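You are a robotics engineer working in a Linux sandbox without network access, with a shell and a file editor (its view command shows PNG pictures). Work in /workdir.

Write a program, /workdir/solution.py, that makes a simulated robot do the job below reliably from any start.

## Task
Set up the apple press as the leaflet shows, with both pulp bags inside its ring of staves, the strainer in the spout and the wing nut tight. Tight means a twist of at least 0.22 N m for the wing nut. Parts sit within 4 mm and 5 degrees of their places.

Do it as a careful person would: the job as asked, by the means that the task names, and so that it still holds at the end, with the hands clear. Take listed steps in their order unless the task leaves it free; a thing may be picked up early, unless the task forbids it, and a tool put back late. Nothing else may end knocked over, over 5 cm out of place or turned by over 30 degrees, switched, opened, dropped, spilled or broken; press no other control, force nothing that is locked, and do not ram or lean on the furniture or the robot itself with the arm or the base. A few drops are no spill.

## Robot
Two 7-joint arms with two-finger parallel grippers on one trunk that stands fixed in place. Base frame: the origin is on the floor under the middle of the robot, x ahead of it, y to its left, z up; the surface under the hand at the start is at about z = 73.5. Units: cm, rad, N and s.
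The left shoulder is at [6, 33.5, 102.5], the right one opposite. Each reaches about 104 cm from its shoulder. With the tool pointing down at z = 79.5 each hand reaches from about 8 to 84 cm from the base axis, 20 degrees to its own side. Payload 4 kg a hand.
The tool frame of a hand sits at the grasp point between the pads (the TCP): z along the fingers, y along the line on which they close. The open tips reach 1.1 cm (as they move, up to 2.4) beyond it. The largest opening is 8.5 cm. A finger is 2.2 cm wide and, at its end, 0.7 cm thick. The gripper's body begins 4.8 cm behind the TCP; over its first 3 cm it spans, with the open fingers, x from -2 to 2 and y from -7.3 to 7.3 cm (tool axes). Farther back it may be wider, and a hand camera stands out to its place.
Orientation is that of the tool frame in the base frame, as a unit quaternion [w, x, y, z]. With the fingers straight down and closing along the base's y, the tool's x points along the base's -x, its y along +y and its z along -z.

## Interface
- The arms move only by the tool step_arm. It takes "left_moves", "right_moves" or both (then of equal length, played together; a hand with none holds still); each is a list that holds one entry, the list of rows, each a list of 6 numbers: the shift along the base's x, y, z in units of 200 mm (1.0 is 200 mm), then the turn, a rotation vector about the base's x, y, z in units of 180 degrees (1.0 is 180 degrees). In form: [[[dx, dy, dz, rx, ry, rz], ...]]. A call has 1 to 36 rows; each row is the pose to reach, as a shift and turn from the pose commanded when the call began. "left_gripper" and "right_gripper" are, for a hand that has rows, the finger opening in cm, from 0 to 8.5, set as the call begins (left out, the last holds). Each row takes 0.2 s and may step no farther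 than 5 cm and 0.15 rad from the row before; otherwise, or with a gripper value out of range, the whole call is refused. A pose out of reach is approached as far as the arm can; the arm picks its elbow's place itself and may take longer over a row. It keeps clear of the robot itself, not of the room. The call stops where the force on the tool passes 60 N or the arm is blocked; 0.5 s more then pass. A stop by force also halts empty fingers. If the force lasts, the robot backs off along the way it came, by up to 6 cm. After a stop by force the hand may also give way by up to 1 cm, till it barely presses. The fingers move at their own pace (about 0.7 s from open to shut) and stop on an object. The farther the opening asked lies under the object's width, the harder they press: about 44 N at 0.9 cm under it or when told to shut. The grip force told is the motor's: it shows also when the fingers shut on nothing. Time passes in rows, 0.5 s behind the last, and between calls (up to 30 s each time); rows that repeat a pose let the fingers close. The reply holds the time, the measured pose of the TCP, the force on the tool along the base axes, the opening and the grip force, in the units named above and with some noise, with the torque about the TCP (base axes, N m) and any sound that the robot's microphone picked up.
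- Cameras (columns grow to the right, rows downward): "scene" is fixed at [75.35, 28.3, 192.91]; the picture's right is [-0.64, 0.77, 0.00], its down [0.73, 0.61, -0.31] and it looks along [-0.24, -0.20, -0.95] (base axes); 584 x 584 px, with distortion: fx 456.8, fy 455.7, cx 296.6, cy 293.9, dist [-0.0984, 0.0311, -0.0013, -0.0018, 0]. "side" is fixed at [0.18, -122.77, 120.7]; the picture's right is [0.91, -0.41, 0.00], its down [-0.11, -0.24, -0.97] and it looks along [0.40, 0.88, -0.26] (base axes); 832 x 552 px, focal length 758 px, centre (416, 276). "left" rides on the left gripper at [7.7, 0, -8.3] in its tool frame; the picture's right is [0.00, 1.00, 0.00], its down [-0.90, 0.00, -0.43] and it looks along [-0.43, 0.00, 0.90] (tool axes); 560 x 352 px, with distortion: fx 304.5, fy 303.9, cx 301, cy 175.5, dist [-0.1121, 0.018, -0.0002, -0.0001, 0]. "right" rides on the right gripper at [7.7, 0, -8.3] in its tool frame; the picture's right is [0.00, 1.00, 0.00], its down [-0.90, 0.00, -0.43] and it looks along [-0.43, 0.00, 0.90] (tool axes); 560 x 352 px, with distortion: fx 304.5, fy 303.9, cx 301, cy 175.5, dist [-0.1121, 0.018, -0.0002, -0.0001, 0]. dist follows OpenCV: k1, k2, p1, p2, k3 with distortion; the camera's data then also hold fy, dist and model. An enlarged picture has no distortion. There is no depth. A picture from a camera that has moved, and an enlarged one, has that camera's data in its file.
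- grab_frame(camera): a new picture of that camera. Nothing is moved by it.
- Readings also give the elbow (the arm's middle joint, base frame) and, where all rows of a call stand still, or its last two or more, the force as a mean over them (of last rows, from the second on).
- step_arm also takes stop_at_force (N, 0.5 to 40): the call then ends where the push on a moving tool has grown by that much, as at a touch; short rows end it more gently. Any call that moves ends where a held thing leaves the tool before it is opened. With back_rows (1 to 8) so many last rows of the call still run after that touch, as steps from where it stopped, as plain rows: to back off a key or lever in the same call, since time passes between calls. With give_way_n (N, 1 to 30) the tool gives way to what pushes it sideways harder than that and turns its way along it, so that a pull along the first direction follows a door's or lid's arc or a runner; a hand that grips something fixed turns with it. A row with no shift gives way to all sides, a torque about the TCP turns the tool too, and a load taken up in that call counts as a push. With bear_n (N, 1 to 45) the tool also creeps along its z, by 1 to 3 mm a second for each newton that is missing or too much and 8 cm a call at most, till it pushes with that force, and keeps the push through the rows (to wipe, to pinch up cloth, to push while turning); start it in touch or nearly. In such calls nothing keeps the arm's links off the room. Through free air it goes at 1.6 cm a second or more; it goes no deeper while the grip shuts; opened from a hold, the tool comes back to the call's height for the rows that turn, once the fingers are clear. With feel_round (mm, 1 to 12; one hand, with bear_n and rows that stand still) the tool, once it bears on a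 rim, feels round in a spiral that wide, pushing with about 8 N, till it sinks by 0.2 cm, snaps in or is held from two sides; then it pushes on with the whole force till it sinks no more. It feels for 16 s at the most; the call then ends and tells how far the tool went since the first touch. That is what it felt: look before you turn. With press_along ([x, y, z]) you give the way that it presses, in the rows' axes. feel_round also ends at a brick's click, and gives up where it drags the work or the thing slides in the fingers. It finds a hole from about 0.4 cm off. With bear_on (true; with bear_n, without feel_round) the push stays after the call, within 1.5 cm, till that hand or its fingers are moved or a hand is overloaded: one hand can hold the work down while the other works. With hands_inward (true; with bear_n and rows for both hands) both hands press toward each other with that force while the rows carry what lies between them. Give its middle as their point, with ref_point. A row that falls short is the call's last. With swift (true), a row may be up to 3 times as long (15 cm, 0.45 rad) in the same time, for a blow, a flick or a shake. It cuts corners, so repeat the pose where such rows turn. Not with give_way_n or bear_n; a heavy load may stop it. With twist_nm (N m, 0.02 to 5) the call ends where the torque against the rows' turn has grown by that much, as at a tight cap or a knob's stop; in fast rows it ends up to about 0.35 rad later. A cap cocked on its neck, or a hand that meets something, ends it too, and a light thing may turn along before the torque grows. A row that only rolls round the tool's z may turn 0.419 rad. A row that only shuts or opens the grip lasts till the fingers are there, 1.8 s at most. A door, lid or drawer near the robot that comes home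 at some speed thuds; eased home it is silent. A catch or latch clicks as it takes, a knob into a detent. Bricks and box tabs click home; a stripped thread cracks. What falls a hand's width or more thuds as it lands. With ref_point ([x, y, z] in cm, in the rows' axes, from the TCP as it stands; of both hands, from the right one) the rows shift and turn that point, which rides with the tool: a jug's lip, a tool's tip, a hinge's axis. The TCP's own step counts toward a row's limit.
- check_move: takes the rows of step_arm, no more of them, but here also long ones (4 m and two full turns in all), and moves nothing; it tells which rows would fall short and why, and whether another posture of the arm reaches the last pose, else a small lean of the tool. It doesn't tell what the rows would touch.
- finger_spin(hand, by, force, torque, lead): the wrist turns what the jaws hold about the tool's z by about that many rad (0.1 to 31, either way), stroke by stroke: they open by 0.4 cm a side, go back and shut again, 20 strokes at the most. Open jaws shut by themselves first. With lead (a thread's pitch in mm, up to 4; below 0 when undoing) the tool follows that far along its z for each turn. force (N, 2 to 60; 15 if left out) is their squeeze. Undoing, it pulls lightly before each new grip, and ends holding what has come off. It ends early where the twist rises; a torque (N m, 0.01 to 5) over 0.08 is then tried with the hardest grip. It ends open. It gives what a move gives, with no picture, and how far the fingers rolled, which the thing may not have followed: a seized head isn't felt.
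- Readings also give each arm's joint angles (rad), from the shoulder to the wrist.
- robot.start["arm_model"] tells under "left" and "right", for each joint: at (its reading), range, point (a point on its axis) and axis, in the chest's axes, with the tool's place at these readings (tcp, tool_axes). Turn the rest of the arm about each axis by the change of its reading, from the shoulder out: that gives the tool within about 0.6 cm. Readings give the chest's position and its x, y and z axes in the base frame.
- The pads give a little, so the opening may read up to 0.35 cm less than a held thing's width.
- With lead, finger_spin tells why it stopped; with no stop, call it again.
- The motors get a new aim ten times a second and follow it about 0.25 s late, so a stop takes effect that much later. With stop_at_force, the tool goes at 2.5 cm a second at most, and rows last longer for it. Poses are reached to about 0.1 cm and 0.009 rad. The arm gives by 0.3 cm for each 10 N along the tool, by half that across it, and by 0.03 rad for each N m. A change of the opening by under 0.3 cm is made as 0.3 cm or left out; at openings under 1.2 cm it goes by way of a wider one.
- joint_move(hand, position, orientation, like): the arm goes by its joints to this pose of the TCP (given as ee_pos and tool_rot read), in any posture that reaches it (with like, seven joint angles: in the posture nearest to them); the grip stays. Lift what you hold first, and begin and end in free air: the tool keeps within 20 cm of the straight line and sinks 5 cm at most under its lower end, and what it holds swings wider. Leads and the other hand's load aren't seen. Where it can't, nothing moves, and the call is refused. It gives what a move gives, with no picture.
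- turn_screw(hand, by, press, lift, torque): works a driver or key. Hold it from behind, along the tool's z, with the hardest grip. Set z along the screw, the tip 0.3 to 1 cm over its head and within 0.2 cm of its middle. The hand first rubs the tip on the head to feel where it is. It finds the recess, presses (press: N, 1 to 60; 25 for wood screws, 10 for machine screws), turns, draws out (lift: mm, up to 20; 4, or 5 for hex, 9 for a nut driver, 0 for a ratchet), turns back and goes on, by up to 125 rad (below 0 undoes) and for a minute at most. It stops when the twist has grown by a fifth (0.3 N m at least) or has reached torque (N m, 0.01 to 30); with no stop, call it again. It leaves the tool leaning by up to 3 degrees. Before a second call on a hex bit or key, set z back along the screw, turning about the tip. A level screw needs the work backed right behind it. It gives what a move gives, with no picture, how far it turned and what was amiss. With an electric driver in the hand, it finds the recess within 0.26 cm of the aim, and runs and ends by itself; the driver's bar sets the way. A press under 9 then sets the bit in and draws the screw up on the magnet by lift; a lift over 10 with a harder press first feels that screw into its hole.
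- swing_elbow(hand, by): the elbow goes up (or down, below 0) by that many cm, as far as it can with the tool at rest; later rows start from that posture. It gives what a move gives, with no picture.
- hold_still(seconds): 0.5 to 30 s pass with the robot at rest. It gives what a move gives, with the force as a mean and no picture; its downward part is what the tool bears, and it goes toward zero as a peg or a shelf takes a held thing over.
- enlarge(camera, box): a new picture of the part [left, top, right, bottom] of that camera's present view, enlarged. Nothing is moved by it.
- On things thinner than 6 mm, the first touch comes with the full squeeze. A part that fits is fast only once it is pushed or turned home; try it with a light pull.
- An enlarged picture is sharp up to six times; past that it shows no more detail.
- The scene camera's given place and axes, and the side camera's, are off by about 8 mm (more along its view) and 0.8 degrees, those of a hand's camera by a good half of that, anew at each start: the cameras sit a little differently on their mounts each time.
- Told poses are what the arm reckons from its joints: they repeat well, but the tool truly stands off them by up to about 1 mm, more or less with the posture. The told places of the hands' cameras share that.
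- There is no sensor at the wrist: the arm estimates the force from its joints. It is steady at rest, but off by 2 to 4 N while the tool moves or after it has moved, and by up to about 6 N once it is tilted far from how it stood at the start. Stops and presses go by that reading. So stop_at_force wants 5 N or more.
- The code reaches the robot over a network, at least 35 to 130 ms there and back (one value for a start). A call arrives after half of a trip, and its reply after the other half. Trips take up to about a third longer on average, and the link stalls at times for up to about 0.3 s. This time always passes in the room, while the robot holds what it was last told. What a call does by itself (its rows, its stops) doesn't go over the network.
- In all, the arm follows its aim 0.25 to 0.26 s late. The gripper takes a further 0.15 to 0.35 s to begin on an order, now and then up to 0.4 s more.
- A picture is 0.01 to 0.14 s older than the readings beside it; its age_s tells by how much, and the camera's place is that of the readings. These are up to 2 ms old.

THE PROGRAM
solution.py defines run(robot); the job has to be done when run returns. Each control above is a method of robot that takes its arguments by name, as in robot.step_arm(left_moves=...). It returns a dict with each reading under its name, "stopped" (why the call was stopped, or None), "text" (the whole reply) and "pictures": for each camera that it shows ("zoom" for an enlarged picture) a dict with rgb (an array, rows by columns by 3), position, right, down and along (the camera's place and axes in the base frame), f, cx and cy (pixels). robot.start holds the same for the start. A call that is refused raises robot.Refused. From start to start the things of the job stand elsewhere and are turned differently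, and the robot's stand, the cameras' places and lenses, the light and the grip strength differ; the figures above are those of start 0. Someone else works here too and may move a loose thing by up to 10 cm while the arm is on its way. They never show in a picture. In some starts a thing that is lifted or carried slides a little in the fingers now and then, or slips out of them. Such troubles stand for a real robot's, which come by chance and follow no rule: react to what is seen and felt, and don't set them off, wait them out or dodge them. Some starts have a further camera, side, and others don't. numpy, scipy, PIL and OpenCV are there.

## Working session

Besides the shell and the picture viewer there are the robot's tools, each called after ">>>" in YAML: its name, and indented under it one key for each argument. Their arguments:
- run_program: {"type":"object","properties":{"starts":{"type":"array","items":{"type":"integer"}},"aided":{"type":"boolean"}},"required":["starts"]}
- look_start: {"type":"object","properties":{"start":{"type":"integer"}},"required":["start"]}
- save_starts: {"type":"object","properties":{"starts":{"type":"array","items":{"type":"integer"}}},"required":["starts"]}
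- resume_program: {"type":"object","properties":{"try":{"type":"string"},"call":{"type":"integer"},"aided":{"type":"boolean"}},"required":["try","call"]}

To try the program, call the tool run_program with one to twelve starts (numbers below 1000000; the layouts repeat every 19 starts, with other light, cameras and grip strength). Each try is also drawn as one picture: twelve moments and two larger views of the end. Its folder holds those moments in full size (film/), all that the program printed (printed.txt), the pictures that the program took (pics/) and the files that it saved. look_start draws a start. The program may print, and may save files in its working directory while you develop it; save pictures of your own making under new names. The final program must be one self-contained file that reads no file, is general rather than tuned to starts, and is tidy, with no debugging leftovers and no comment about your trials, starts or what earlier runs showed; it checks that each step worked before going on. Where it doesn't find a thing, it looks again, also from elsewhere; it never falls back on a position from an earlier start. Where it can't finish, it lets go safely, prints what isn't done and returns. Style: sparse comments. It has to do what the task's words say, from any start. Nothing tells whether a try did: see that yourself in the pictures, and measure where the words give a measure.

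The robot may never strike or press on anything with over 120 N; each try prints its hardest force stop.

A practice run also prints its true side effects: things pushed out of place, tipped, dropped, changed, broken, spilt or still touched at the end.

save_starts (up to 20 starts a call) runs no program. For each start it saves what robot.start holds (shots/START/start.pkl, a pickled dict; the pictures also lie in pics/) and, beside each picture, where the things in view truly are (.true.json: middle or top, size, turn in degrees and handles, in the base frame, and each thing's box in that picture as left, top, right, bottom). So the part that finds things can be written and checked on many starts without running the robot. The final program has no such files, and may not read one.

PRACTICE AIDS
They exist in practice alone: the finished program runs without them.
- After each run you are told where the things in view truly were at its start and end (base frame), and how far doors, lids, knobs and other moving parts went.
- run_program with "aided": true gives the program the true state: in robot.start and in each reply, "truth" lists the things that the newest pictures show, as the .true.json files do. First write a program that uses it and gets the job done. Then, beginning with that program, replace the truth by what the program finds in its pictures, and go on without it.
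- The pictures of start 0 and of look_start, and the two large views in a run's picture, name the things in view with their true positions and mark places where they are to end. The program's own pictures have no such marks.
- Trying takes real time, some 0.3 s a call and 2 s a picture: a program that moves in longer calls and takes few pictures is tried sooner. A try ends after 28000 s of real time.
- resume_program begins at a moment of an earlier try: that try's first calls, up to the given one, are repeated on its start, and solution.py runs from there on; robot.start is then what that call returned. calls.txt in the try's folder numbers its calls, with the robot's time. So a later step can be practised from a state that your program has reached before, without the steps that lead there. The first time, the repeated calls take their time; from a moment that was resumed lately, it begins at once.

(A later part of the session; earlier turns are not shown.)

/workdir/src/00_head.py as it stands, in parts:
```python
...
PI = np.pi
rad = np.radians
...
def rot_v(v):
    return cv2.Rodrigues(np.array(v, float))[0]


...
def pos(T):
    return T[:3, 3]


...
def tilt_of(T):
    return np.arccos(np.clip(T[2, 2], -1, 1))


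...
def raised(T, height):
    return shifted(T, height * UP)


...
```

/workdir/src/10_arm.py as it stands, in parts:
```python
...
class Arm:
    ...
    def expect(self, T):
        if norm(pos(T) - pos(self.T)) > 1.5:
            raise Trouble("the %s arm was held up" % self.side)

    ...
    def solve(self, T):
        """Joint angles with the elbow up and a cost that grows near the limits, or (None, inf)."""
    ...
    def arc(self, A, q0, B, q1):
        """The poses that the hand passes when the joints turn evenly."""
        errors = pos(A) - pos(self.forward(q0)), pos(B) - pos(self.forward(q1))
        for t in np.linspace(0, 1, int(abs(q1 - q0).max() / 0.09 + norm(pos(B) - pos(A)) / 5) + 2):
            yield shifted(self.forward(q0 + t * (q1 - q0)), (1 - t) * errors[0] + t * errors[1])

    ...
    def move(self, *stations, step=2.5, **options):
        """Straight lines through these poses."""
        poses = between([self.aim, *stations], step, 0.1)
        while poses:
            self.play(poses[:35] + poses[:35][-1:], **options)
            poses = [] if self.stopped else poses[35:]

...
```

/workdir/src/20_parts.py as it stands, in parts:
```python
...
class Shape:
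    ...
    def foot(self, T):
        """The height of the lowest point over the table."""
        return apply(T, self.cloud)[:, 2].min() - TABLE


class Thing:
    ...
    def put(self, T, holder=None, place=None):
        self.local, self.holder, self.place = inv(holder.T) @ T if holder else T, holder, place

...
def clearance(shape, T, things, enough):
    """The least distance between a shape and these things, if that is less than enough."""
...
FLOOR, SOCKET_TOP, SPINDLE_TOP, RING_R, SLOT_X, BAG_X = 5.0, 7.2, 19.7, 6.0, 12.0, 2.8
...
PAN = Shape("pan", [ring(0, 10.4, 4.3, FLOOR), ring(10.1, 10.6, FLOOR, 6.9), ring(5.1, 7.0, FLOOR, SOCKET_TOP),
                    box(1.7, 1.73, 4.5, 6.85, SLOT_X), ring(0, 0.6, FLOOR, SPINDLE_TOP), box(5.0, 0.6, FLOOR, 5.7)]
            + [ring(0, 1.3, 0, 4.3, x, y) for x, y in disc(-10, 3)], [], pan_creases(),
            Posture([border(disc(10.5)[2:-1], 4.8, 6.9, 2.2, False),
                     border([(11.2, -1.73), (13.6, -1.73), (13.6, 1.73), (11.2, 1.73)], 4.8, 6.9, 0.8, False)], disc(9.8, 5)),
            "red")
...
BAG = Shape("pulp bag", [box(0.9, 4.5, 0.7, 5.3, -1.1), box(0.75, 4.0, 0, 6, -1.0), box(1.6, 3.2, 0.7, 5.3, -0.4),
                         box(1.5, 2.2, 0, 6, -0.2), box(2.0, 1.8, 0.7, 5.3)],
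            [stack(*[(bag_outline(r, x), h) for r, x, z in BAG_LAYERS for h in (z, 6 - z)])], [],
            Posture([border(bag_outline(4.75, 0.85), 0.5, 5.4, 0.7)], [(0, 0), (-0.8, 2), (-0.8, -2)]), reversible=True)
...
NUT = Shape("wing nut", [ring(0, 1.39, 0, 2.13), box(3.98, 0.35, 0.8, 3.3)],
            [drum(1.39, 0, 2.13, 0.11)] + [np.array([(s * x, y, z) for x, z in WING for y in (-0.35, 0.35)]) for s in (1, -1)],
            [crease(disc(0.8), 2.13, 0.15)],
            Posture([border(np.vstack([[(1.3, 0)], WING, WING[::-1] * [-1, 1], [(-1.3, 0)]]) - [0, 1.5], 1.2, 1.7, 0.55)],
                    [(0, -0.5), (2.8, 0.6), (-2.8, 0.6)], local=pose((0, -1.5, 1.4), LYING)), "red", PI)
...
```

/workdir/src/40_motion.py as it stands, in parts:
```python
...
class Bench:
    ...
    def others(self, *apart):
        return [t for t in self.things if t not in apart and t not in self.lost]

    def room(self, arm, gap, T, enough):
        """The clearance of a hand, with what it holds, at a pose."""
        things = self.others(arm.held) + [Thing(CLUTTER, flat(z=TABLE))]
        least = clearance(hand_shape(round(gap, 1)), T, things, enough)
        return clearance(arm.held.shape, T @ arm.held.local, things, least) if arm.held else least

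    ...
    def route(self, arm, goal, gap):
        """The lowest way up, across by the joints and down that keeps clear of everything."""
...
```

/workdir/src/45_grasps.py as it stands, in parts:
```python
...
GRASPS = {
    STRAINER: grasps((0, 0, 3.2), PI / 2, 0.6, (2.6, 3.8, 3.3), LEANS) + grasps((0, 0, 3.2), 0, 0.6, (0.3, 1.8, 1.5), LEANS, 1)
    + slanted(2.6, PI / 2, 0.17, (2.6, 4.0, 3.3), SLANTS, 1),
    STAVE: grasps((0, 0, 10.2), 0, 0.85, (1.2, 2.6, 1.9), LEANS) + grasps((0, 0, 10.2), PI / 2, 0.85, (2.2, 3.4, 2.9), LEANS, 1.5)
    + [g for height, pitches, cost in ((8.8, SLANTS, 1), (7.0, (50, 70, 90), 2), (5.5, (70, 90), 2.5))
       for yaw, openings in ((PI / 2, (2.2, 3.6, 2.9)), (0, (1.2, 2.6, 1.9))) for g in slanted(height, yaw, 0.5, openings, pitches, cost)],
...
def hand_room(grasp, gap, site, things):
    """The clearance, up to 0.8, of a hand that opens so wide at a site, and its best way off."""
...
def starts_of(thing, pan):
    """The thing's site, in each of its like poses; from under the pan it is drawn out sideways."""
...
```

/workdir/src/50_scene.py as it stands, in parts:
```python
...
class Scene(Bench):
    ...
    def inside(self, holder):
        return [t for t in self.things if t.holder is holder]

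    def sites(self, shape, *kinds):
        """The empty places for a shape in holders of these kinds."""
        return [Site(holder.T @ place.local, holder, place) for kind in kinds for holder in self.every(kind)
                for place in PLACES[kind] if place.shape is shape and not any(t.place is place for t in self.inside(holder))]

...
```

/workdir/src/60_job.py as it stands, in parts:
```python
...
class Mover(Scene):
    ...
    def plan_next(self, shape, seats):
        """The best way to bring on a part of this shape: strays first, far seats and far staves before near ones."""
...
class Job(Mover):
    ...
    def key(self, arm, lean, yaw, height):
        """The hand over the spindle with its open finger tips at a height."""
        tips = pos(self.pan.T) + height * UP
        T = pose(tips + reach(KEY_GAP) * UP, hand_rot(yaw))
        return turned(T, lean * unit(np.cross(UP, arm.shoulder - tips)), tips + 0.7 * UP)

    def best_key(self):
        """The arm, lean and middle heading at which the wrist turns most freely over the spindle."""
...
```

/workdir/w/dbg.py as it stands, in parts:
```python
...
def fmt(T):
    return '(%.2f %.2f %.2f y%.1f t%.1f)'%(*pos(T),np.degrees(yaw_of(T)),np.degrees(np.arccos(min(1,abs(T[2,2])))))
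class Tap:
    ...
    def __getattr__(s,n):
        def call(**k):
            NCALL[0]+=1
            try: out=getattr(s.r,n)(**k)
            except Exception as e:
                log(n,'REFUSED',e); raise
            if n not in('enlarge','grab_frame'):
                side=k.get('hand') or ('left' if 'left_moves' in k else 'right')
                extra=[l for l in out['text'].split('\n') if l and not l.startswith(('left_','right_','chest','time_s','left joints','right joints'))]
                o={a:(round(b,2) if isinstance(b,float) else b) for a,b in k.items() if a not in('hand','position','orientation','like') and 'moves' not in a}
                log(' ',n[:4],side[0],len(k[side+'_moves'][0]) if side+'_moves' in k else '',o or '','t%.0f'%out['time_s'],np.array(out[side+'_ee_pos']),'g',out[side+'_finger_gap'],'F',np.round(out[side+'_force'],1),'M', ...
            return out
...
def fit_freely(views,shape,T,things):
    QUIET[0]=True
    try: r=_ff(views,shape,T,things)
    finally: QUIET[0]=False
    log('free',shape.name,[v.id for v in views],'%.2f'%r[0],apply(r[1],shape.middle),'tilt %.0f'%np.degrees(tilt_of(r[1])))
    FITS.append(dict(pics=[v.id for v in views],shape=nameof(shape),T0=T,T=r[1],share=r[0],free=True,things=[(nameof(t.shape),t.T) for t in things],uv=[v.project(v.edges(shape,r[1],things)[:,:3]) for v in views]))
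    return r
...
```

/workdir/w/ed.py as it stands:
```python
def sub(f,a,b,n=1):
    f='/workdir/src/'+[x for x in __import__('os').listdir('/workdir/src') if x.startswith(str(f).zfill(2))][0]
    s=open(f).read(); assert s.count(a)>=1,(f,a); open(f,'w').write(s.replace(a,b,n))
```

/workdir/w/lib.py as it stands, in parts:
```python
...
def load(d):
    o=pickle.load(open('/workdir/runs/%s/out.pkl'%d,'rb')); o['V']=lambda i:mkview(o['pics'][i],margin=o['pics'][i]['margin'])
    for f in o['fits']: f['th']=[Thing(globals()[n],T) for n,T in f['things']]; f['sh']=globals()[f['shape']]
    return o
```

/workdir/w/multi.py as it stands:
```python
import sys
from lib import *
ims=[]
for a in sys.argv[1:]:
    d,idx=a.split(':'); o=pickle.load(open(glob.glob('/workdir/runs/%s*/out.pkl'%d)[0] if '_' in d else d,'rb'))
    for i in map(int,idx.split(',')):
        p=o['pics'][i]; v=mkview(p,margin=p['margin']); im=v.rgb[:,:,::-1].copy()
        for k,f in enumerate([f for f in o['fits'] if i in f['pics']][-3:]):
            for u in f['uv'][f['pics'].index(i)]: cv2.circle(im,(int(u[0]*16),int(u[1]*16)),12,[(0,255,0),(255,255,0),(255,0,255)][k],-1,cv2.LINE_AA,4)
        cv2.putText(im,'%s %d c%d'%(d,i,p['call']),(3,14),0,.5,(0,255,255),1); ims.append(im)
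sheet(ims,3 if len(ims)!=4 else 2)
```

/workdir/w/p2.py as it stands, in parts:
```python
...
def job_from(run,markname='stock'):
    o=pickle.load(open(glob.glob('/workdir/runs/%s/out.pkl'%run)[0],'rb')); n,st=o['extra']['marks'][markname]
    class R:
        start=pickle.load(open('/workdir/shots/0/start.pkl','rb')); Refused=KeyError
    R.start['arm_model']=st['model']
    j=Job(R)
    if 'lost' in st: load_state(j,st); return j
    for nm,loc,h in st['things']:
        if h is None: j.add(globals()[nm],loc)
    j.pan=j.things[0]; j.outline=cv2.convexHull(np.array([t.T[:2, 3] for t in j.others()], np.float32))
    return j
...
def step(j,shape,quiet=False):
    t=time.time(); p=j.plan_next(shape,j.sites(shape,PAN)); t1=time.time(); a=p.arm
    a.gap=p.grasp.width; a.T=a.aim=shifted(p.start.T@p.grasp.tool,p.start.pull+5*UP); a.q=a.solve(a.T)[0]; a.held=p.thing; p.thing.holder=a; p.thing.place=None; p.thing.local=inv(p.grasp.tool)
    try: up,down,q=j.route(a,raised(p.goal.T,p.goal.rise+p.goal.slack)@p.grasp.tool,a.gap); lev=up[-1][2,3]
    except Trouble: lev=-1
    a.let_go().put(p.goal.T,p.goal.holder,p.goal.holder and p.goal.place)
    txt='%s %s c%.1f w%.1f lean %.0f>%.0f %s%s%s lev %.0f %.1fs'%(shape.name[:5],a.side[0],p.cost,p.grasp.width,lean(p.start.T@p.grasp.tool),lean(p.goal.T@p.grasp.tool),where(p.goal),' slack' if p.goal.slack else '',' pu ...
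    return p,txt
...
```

```bash
cd /workdir; for d in runs/0{1[5-9],2[0-3]}_start*; do [ -f $d/log.txt ] || continue; n=$(grep -c "PLAN" $d/log.txt); s=$(grep -E "Trouble.*slipped" $d/log.txt | sed -e 's/.*Trouble: the //; s/ slipped.*//' | tr '\n' ','); m=$(grep -E "Trouble.*has been moved" $d/log.txt | grep -v "the pan" | sed -e 's/.*Trouble: the //; s/ has been.*//' | head -2| tr '\n' ','); sl=$(grep -c SLID $d/log.txt); [ -n "$s$m" ] && echo "$(basename $d) n=$n slid=$sl drops: $s moved: $m"; done; for p in strainer "pulp bag" stave hoop plate block washer "wing nut"; do echo "$p: $(cat runs/0{1[5-9],2[0-3]}_start*/log.txt | grep -c "PLAN $p")"; done
```

```text
020_start20 n=1 slid=0 drops:  moved: tray,tray,
021_start20 n=21 slid=0 drops:  moved: pulp bag,
021_start25 n=29 slid=3 drops: pulp bag,pulp bag, moved: 
022_start50 n=9 slid=1 drops: pulp bag,pulp bag,pulp bag, moved: 
022_start57 n=17 slid=1 drops:  moved: pulp bag,
022_start58 n=18 slid=0 drops:  moved: strainer,strainer,
023_start64 n=8 slid=2 drops: pulp bag, moved: pulp bag,
023_start65 n=30 slid=2 drops: block,wing nut, moved: 
023_start67 n=21 slid=1 drops: pulp bag, moved: 
023_start68 n=22 slid=2 drops: wing nut,wing nut,wing nut, moved: 
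023_start69 n=21 slid=1 drops:  moved: block,
strainer: 61
pulp bag: 165
stave: 354
hoop: 32
plate: 30
block: 33
washer: 30
wing nut: 41
```

```bash
cd /workdir; cp -r src src_v3; python - <<'E'
import sys; sys.path.insert(0,'w')
from ed import sub
sub(60,"*[[rot_v((way * tilt, 0, 0)) for way in (1, -1)] for tilt in rad([29, 34])]","*[[rot_v(tilt * np.array([way * 0.94, -0.34, 0])) for way in (1, -1)] for tilt in rad([26, 30, 34])]")
sub(40,"""        up, down, q = self.route(arm, goal, gap or arm.gap)
        if len(up) > 1:
            arm.move(*up[1:])
            arm.expect(up[-1])
""","""        up, down, q = self.route(arm, goal, gap or arm.gap)
        while len(up) > 1:
            arm.move(*up[1:])
            arm.expect(up[-1])
            up, down, q = self.route(arm, goal, gap or arm.gap)
""")
E
sed -i "s/'M',np.array(out\[side+'_torque'\]),/'M',np.array(out[side+'_torque']),'q',np.round(out[side+'_joint angles'],1),/" w/dbg.py
cd w; cat > p5.py <<'E'
from p2 import *
P=builtins.print
for m in ('c172','c215'):
    j=job_from('023_start64',m)
    p,txt=step(j,BAG); P(m,txt,'tilt %.0f'%np.degrees(np.arccos(abs(p.goal.T[2,2]))),fmt(p.goal.T@p.grasp.tool),p.goal.way)
for r,m,T in (('023_start66','l458',(40.06,-7.77,74.83,-4.9,89.5)),('023_start68','l462',(56.67,-4.66,74.88,58.1,89.6))):
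    j=job_from(r,m); o=pickle.load(open('/workdir/runs/%s/out.pkl'%r,'rb')); f=[f for f in o['fits'] if f.get('free')][-4:]; f=max(f,key=lambda f:f['share'])
    nut=j.lost.pop(); nut.put(f['T']); P(r,fmt(nut.T),NUT.foot(nut.T),[(t.shape.name,round(clearance(NUT,nut.T,[t],20),1)) for t in j.inside(None) if t is not nut])
    for g in GRASPS[NUT][:8]:
        P([round(hand_room(g,g.before,s,j.others(nut))[0],2) for s in starts_of(nut,j.pan) if PI-tilt_of(s.T@g.tool)<1.6],end=' ')
    P()
E
python p5.py
```

```text
c172 pulp  l c6.7 w6.0 lean 58>72 table lev 104 3.9s tilt 30 (54.85 43.12 79.52 y-152.1 t72.0) [-0.59  0.81  0.  ]
c215 pulp  l c6.9 w6.0 lean 58>72 table lev 101 3.4s tilt 30 (54.85 43.12 79.52 y-152.1 t72.0) [-0.59  0.81  0.  ]
023_start66 (40.06 -7.77 74.83 y-4.9 t89.5) -0.03524236715739448 [('pan', np.float64(5.1)), ('leaflet', 20), ('rack', np.float64(10.1)), ('rack', 20), ('tray', np.float64(13.3))]
[np.float64(-0.87)] [np.float64(-0.75)] [np.float64(-0.95)] [np.float64(-0.6)] [np.float64(-0.43)] [np.float64(-3.94)] [np.float64(-7.57)] [np.float64(-5.31), np.float64(-9.07)] 
023_start68 (56.67 -4.66 74.88 y58.1 t89.6) 0.010584620555562196 [('pan', np.float64(3.4)), ('leaflet', 20), ('rack', np.float64(3.6)), ('rack', 20), ('tray', 20)]
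[np.float64(-0.86)] [np.float64(-0.74)] [np.float64(-0.94)] [np.float64(-0.6)] [np.float64(-0.42)] [np.float64(-3.89)] [np.float64(-7.51)] [np.float64(-5.24), np.float64(-9.01)] 
```

```bash
cd /workdir; sed -n '/^\[409\] PLAN/,/^\[459\]/p' runs/023_start66/log.txt | grep -vE "^\[4(2[3-9]|[34][0-9]|50)\]" | cut -c1-200 | tail -32; grep -E "fit spindle|HOLD wing" runs/023_start65/log.txt | cut -c1-130 | sed -n 3,12p
```

```text
[410]   step r 2 {'right_gripper': 8.5} t1047 [62.1  -0.28 98.54] g 8.51 F [-2.3  1.  -1.1] M [ 0.13 -0.12 -0.09]  
[411]   join r   t1051 [40.86 -5.67 92.98] g 8.51 F [0.  1.1 0.8] M [-0.03  0.33  0.07]  
[412]   step r 11  t1054 [40.85 -5.67 80.47] g 8.51 F [-1.5  0.3  1.4] M [ 0.2  -0.05  0.1 ]  
[413] fit wing nut pics [85] (40.66 -7.78 74.90 y173.4 t90.0) moved [0.04 0.01 0.  ] [ 0.   -0.   -0.11] sup 0.94
[414]   step r 4 {'stop_at_force': 9} t1057 [40.89 -5.68 75.48] g 8.51 F [-2.1  0.2  2.1] M [ 0.16 -0.06 -0.08]  
[415]   step r 2 {'right_gripper': 6.5} t1058 [40.89 -5.68 75.51] g 8.02 F [-2.   0.2  2.9] M [ 0.17 -0.04 -0.07]  
[416]   step r 6  t1060 [40.9  -5.74 80.5 ] g 8.02 F [-1.5  1.9 -2.3] M [-0.03  0.03  0.01]  
[417]   step r 21  t1065 [ 40.89  -5.7  105.52] g 8.02 F [-1.2  0.6 -3.1] M [0.3  0.1  0.04]  
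[418]   join r   t1070 [ 54.16 -11.12  99.18] g 8.02 F [-3.4 -0.6 -1.2] M [ 0.1  -0.19  0.42]  
[419]   join r   t1075 [ 61.54   0.15 105.98] g 8.02 F [-2.5 -0.8  0. ] M [0.12 0.63 0.47]  
[420]   step r 5  t1077 [ 61.6    0.15 100.97] g 8.02 F [-3.1  2.6  3. ] M [0.32 0.84 0.15]  
[421] fit wing nut pics [86] (62.08 -0.21 98.85 y52.9 t0.2) moved [-0.01  0.   -0.01] [0.09 0.12 0.  ] sup 0.21
[421] fit wing nut pics [86] (62.08 -0.22 98.49 y52.9 t1.5) moved [-0.    0.   -0.38] [-0.93 -1.23 -0.  ] sup 0.95
[421] HOLD wing nut pic 86 [0.31 0.95] (dz-0.01 x0.00 p-0.2 y0.0) SLID(dz-0.38 x0.06 p1.5 y-0.0)
[421] fit spindle pics [86] (62.08 -0.25 73.50 y-172.2 t0.0) moved [0. 0. 0.] [0. 0. 0.] sup 0.00
[422] fit pan pics [87] (62.08 -0.25 73.50 y-172.2 t0.0) moved [0. 0. 0.] [0. 0. 0.] sup 0.10
[422] PRINT Trouble: the pan has been moved
[451] fit pan pics [98] (62.03 -0.26 73.50 y-172.3 t0.0) moved [-0.22 -0.22  0.  ] [ 0.    0.   -0.29] sup 0.89
[451] LOCATED pan (62.03 -0.26 73.50 y-172.3 t0.0) [60.84 -0.42 83.35] table
[451] MARK c451
[451] PLAN wing nut right cost 2.5 w 8.0 g 3 table (40.79 -5.70 75.49 y72.8 t10.0) pull [0. 0.] -> pan (62.11 -0.84 95.08 y97.7 t80.0) slack 0
[452]   join r   t1154 [40.8  -5.7  87.99] g 8.51 F [-0.8  0.5  0.3] M [ 0.09 -0.05  0.23]  
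[453]   step r 7  t1156 [40.77 -5.68 80.49] g 8.51 F [-2.2  0.6  1.2] M [-0.04 -0.23  0.15]  
[454] fit wing nut pics [99] (40.23 -7.84 74.90 y164.2 t90.0) moved [ 0.1  -0.04  0.  ] [-0.    0.    1.42] sup 0.53
[455]   step r 4 {'stop_at_force': 9} t1159 [40.83 -5.71 75.48] g 8.51 F [-2.8  0.4  1.6] M [ 0.23 -0.32 -0.04]  
[456]   step r 2 {'right_gripper': 6.5} t1160 [41.06 -5.47 76.15] g 6.69 F [-0.9  1.4 12.9] M [0.27 0.49 0.06]  
[457]   step r 2 {'right_gripper': 8.5} t1163 [41.18 -5.5  76.34] g 8.47 F [-3.6  1.3 -0.1] M [-0.2  -0.41  0.13]  
[458]   step r 3  t1164 [40.6  -6.04 79.8 ] g 8.47 F [-2.  -0.4 -1.5] M [0.17 0.   0.21]  
[458] PRINT Trouble: the wing nut was missed
[458] MARK l458
[458] LOCATE wing nut (40.23 -7.84 74.90 y164.2 t90.0)
[459]   step r 3  t1165 [40.68 -5.98 82.35] g 8.47 F [-1.5 -0.5 -1.5] M [ 0.12 -0.1   0.09]  
[463] HOLD wing nut pic 104 [1.04 0.94] (dz-0.31 x0.05 p0.7 y-0.0) 
[463] fit spindle pics [104] (55.90 3.83 73.50 y176.3 t0.0) moved [0. 0. 0.] [0. 0. 0.] sup 0.00
[469] HOLD wing nut pic 106 [1.06 0.96] (dz-0.01 x0.02 p-0.1 y-0.0) 
[504] HOLD wing nut pic 118 [0.66 0.37] (dz0.09 x-0.00 p-4.1 y-0.0) 
[504] fit spindle pics [118] (55.89 3.80 73.50 y169.4 t0.0) moved [0.05 0.02 0.  ] [0. 0. 0.] sup 0.92
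[510] HOLD wing nut pic 119 [0.63 0.44] (dz-0.01 x-0.04 p-0.5 y0.0) 
[510] fit spindle pics [119] (55.83 3.77 73.50 y169.4 t0.0) moved [0. 0. 0.] [0. 0. 0.] sup 0.00
[516] HOLD wing nut pic 121 [0.63 0.49] (dz-0.01 x0.02 p-0.0 y-0.0) 
[551] HOLD wing nut pic 133 [0.93 0.85] (dz-0.01 x-0.02 p0.0 y0.0) 
[551] fit spindle pics [133] (55.95 3.68 73.50 y176.5 t0.0) moved [ 0.11 -0.06  0.  ] [0. 0. 0.] sup 0.22
```

```bash
cd /workdir/w; python multi.py 023_start66:86,87,99 023_start65:104,118,133; sed -n '/^\[493\] PLAN/,/^\[511\] PRINT/p' ../runs/023_start65/log.txt | cut -c1-150 | tail -22
```

```text
[498]   step l 2 {'left_gripper': 6.5} t1290 [ 36.33 -25.34  75.5 ] g 8.03 F [ 0.2 -0.8  0.6] M [ 0.2  -0.06  0.26]  
[499]   step l 6  t1292 [ 36.38 -25.37  80.47] g 8.03 F [ 0.3 -0.1 -2. ] M [ 0.09  0.13 -0.29]  
[500]   step l 19  t1296 [ 36.39 -25.33 102.95] g 8.03 F [-0.6 -0.4 -2.4] M [ 0.04 -0.15 -0.02]  
[501]   join l   t1300 [ 41.66 -10.06  95.34] g 8.03 F [ 0.6 -1.  -2.6] M [-0.05  0.28 -0.33]  
[502]   join l   t1302 [ 55.94   4.4  103.61] g 8.03 F [ 0.7  0.8 -5.1] M [-0.67  0.32 -0.34]  
[503]   step l 3  t1304 [ 55.98   4.32 101.04] g 8.03 F [ 0.1  2.  -4.3] M [-0.63  0.56 -0.01]  
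[504] fit wing nut pics [118] (55.89 3.85 98.89 y-10.8 t4.1) moved [0.03 0.15 0.08] [ 3.99 -0.76 -0.01] sup 0.56
[504] fit wing nut pics [118] (55.81 3.43 98.80 y-10.8 t8.5) moved [-0.05 -0.27 -0.  ] [-8.47  1.61  0.01] sup 0.37
[504] HOLD wing nut pic 118 [0.66 0.37] (dz0.09 x-0.00 p-4.1 y-0.0) 
[504] fit spindle pics [118] (55.89 3.80 73.50 y169.4 t0.0) moved [0.05 0.02 0.  ] [0. 0. 0.] sup 0.92
[505]   step l 5 {'stop_at_force': 9} t1307 [56.02  4.33 96.05] g 8.03 F [ 1.3  2.  -2.8] M [-0.42  0.57 -0.36]  
[506]   step l 2  t1308 [56.02  4.34 96.06] g 8.03 F [ 1.3  2.  -2.8] M [-0.41  0.55 -0.36]  
[507]   step l 2  t1309 [55.96  4.44 96.12] g 8.03 F [ 1.3  0.9 -3.2] M [-0.39  0.6  -0.41]  
[508]   step l 29 {'stop_at_force': 7} t1312 [55.98  4.44 95.67] g 8.03 F [ 1.4  1.1 -0.9] M [-0.37  0.47 -0.3 ] stopped in row 14 (left hand): the fo
[508] LOWERED wing nut short 0.68 offset [0.05 0.02 0.  ]
[509]   step l 6  t1314 [ 55.92   4.45 100.98] g 8.03 F [ 0.3  2.5 -5.8] M [-0.81  0.59 -0.48]  
[510] fit wing nut pics [119] (55.80 3.80 98.85 y-10.5 t0.4) moved [-0.   -0.02 -0.01] [ 0.48 -0.09  0.  ] sup 0.53
[510] fit wing nut pics [119] (55.77 3.62 98.80 y-10.5 t8.8) moved [-0.04 -0.2  -0.07] [-8.56  1.59 -0.01] sup 0.44
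[510] HOLD wing nut pic 119 [0.63 0.44] (dz-0.01 x-0.04 p-0.5 y0.0) 
[510] fit spindle pics [119] (55.83 3.77 73.50 y169.4 t0.0) moved [0. 0. 0.] [0. 0. 0.] sup 0.00
[511] fit pan pics [120] (55.83 3.77 73.50 y169.4 t0.0) moved [0. 0. 0.] [0. 0. 0.] sup -0.00
[511] PRINT Trouble: the pan has been moved
```

View /workdir/w/a.png

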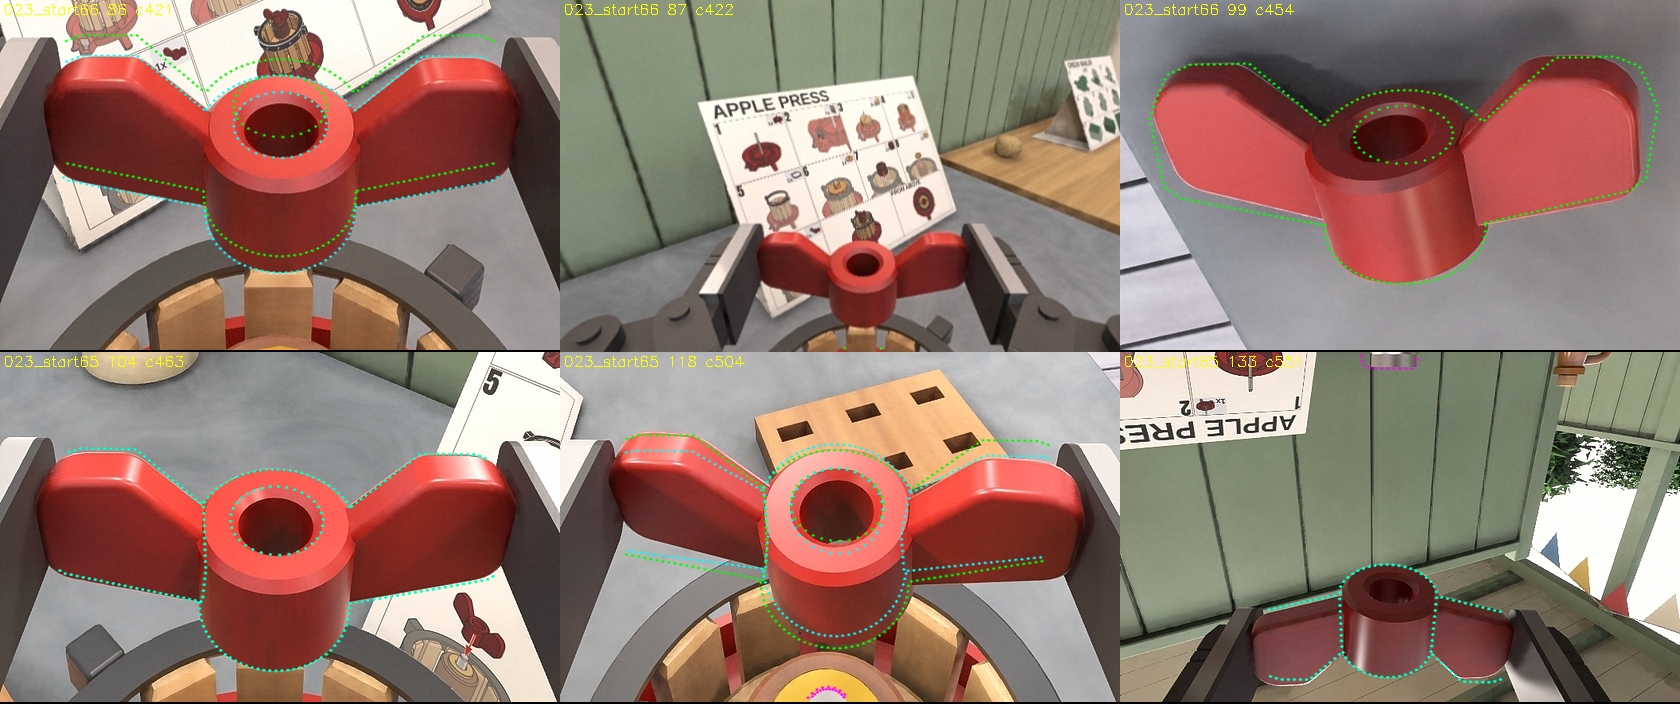

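```bash
cd /workdir/w; cat > p6.py <<'E'
from p2 import *
P=builtins.print
j=job_from('023_start63','c398'); a=j.right
p=j.plan_next(NUT,j.sites(NUT,PAN)); P(p.arm.side,fmt(p.goal.T@p.grasp.tool))
p.thing.put(p.goal.T,p.goal.holder,p.goal.place)
T=raised(p.goal.T@p.grasp.tool,5.1); a.T=a.aim=T; a.q=a.solve(T)[0]; a.gap=8.5; j.parked={j.left}
arm,lean,heading=j.best_key(); goal=j.key(arm,lean,heading,SPINDLE_TOP-.32+4.4); P(arm.side,lean,heading,fmt(goal))
up,down,q=j.route(a,goal,4.6); P([fmt(u) for u in up],len(down),q)
for u in up: P(a.solve(u))
q0=a.solve(up[-1])[0]
for T in a.arc(up[-1],q0,down[0],q): P(pos(T).round(1),'%.1f'%j.room(a,4.6,T,20),end=' | ')
E
python p6.py
```

```text
right (53.49 2.72 95.18 y97.0 t70.0)
right 0.0 4.014257279586958 (53.42 3.28 99.44 y50.0 t0.0)
['(53.49 2.72 100.28 y97.0 t70.0)', '(53.49 2.72 102.78 y97.0 t70.0)', '(53.49 2.72 105.28 y97.0 t70.0)', '(53.49 2.72 107.78 y97.0 t70.0)', '(53.49 2.72 110.28 y97.0 t70.0)'] 5 [ 0.65  0.72  0.    0.65 -0.    1.72  0.22]
(array([-0.11,  0.81, -0.42,  1.57, -1.12,  1.09,  2.22]), np.float64(0.0))
(array([-0.11,  0.77, -0.43,  1.55, -1.1 ,  1.11,  2.16]), np.float64(0.0))
(array([-0.12,  0.73, -0.44,  1.53, -1.08,  1.13,  2.1 ]), np.float64(0.0))
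(array([-0.13,  0.7 , -0.46,  1.5 , -1.07,  1.15,  2.03]), np.float64(0.0))
(array([-0.14,  0.67, -0.47,  1.47, -1.05,  1.17,  1.97]), np.float64(0.0))
[ 53.5   2.7 110.3] 12.4 | [ 52.9   3.3 109.8] 11.7 | [ 52.4   3.7 109.2] 11.0 | [ 51.9   4.1 108.6] 10.3 | [ 51.4   4.3 108.1] 9.6 | [ 51.1   4.5 107.5] 8.9 | [ 50.8   4.6 107. ] 8.2 | [ 50.6   4.7 106.5] 7.6 | [ 50.5   4.7 106. ] 7.0 | [ 50.5   4.6 105.7] 6.5 | [ 50.5   4.5 105.4] 6.1 | [ 50.7   4.4 105.2] 5.8 | [ 50.9   4.3 105.1] 5.7 | [ 51.1   4.1 105.2] 5.8 | [ 51.4   3.9 105.4] 6.0 | [ 51.7   3.8 105.7] 6.5 | [ 52.1   3.6 106.1] 7.1 | [ 52.5   3.5 106.7] 7.9 | [ 52.8   3.4 107.5] 8.9 | [ 53.1   3.3 108.4] 10.0 | [ 53.4   3.3 109.4] 11.0 | 
```

```bash
cd /workdir; grep -c REFUSED runs/023_start*/log.txt | tr '\n' ' '; grep -B3 -A4 REFUSED runs/023_start63/log.txt | cut -c1-260 | tail -22; grep -h REFUSED runs/023_start*/log.txt | cut -d' ' -f2- | sed 's/[0-9.]\+/N/g' | sort | uniq -c | cut -c1-300
```

```text
runs/023_start60/log.txt:1 runs/023_start61/log.txt:0 runs/023_start62/log.txt:0 runs/023_start63/log.txt:2 runs/023_start64/log.txt:0 runs/023_start65/log.txt:2 runs/023_start66/log.txt:1 runs/023_start67/log.txt:1 runs/023_start68/log.txt:1 runs/023_start69/log.txt:0 [107]   step l 2 {'left_gripper': 2.4} t288 [33.54 42.62 79.79] g 3.96 F [-1.9  0.1  2.5] M [-0.08  0.08  0.21]  
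[108]   step l 6  t290 [33.5  42.67 84.89] g 3.96 F [-1.8  2.9 -1.5] M [-0.34 -0.08  0.2 ]  
[109]   step l 15  t294 [ 33.51  42.65 102.33] g 3.96 F [-1.9  1.2 -2. ] M [-0.04  0.06  0.23]  
[110] joint_move REFUSED it found no way there; nothing moved
[111]   step l 36  t302 [ 43.16  35.35 101.1 ] g 3.96 F [-1.5 -0.1 -1.7] M [-0.01 -0.17  0.08]  
[112]   step l 36  t310 [ 50.18  20.86 101.29] g 3.96 F [-1.2  0.4 -1.6] M [-0.12 -0.02  0.  ]  
[113]   step l 27  t316 [ 50.4    5.83 103.28] g 3.96 F [-2.1  0.6 -0.5] M [ 0.02 -0.04 -0.02]  
[114]   step l 3  t317 [ 50.34   5.76 100.79] g 3.96 F [-1.2 -0.2 -0.2] M [ 0.15  0.08 -0.02]  
--
[404]   step r 2 {'right_gripper': 6.5} t1046 [ 37.37 -17.31  75.51] g 7.99 F [1.6 0.3 1.5] M [-0.18  0.15  0.16]  
[405]   step r 6  t1048 [ 37.31 -17.33  80.47] g 7.99 F [-0.3  1.6 -0.8] M [-0.36 -0.13 -0.04]  
[406]   step r 13  t1052 [ 37.35 -17.34  95.48] g 7.99 F [-0.1  0.3 -1.5] M [-0.1  -0.04 -0.12]  
[407] joint_move REFUSED it found no way there; nothing moved
[408]   step r 36  t1060 [ 49.85   1.7  100.52] g 7.99 F [-0.3  2.   0. ] M [-0.69  0.01  0.07]  
[409]   step r 6  t1061 [ 53.5    2.72 101.14] g 7.99 F [-0.8  2.6 -0.7] M [-0.45  0.17  0.15]  
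[410] fit wing nut pics [86] (53.43 3.25 98.87 y-173.3 t0.7) moved [ 0.01 -0.07  0.04] [-0.63 -0.07  0.  ] sup 0.91
[410] fit wing nut pics [86] (53.43 3.25 98.87 y-173.3 t0.7) moved [ 0.01 -0.07  0.04] [-0.63 -0.07  0.  ] sup 0.91
      8 joint_move REFUSED it found no way there; nothing moved
```

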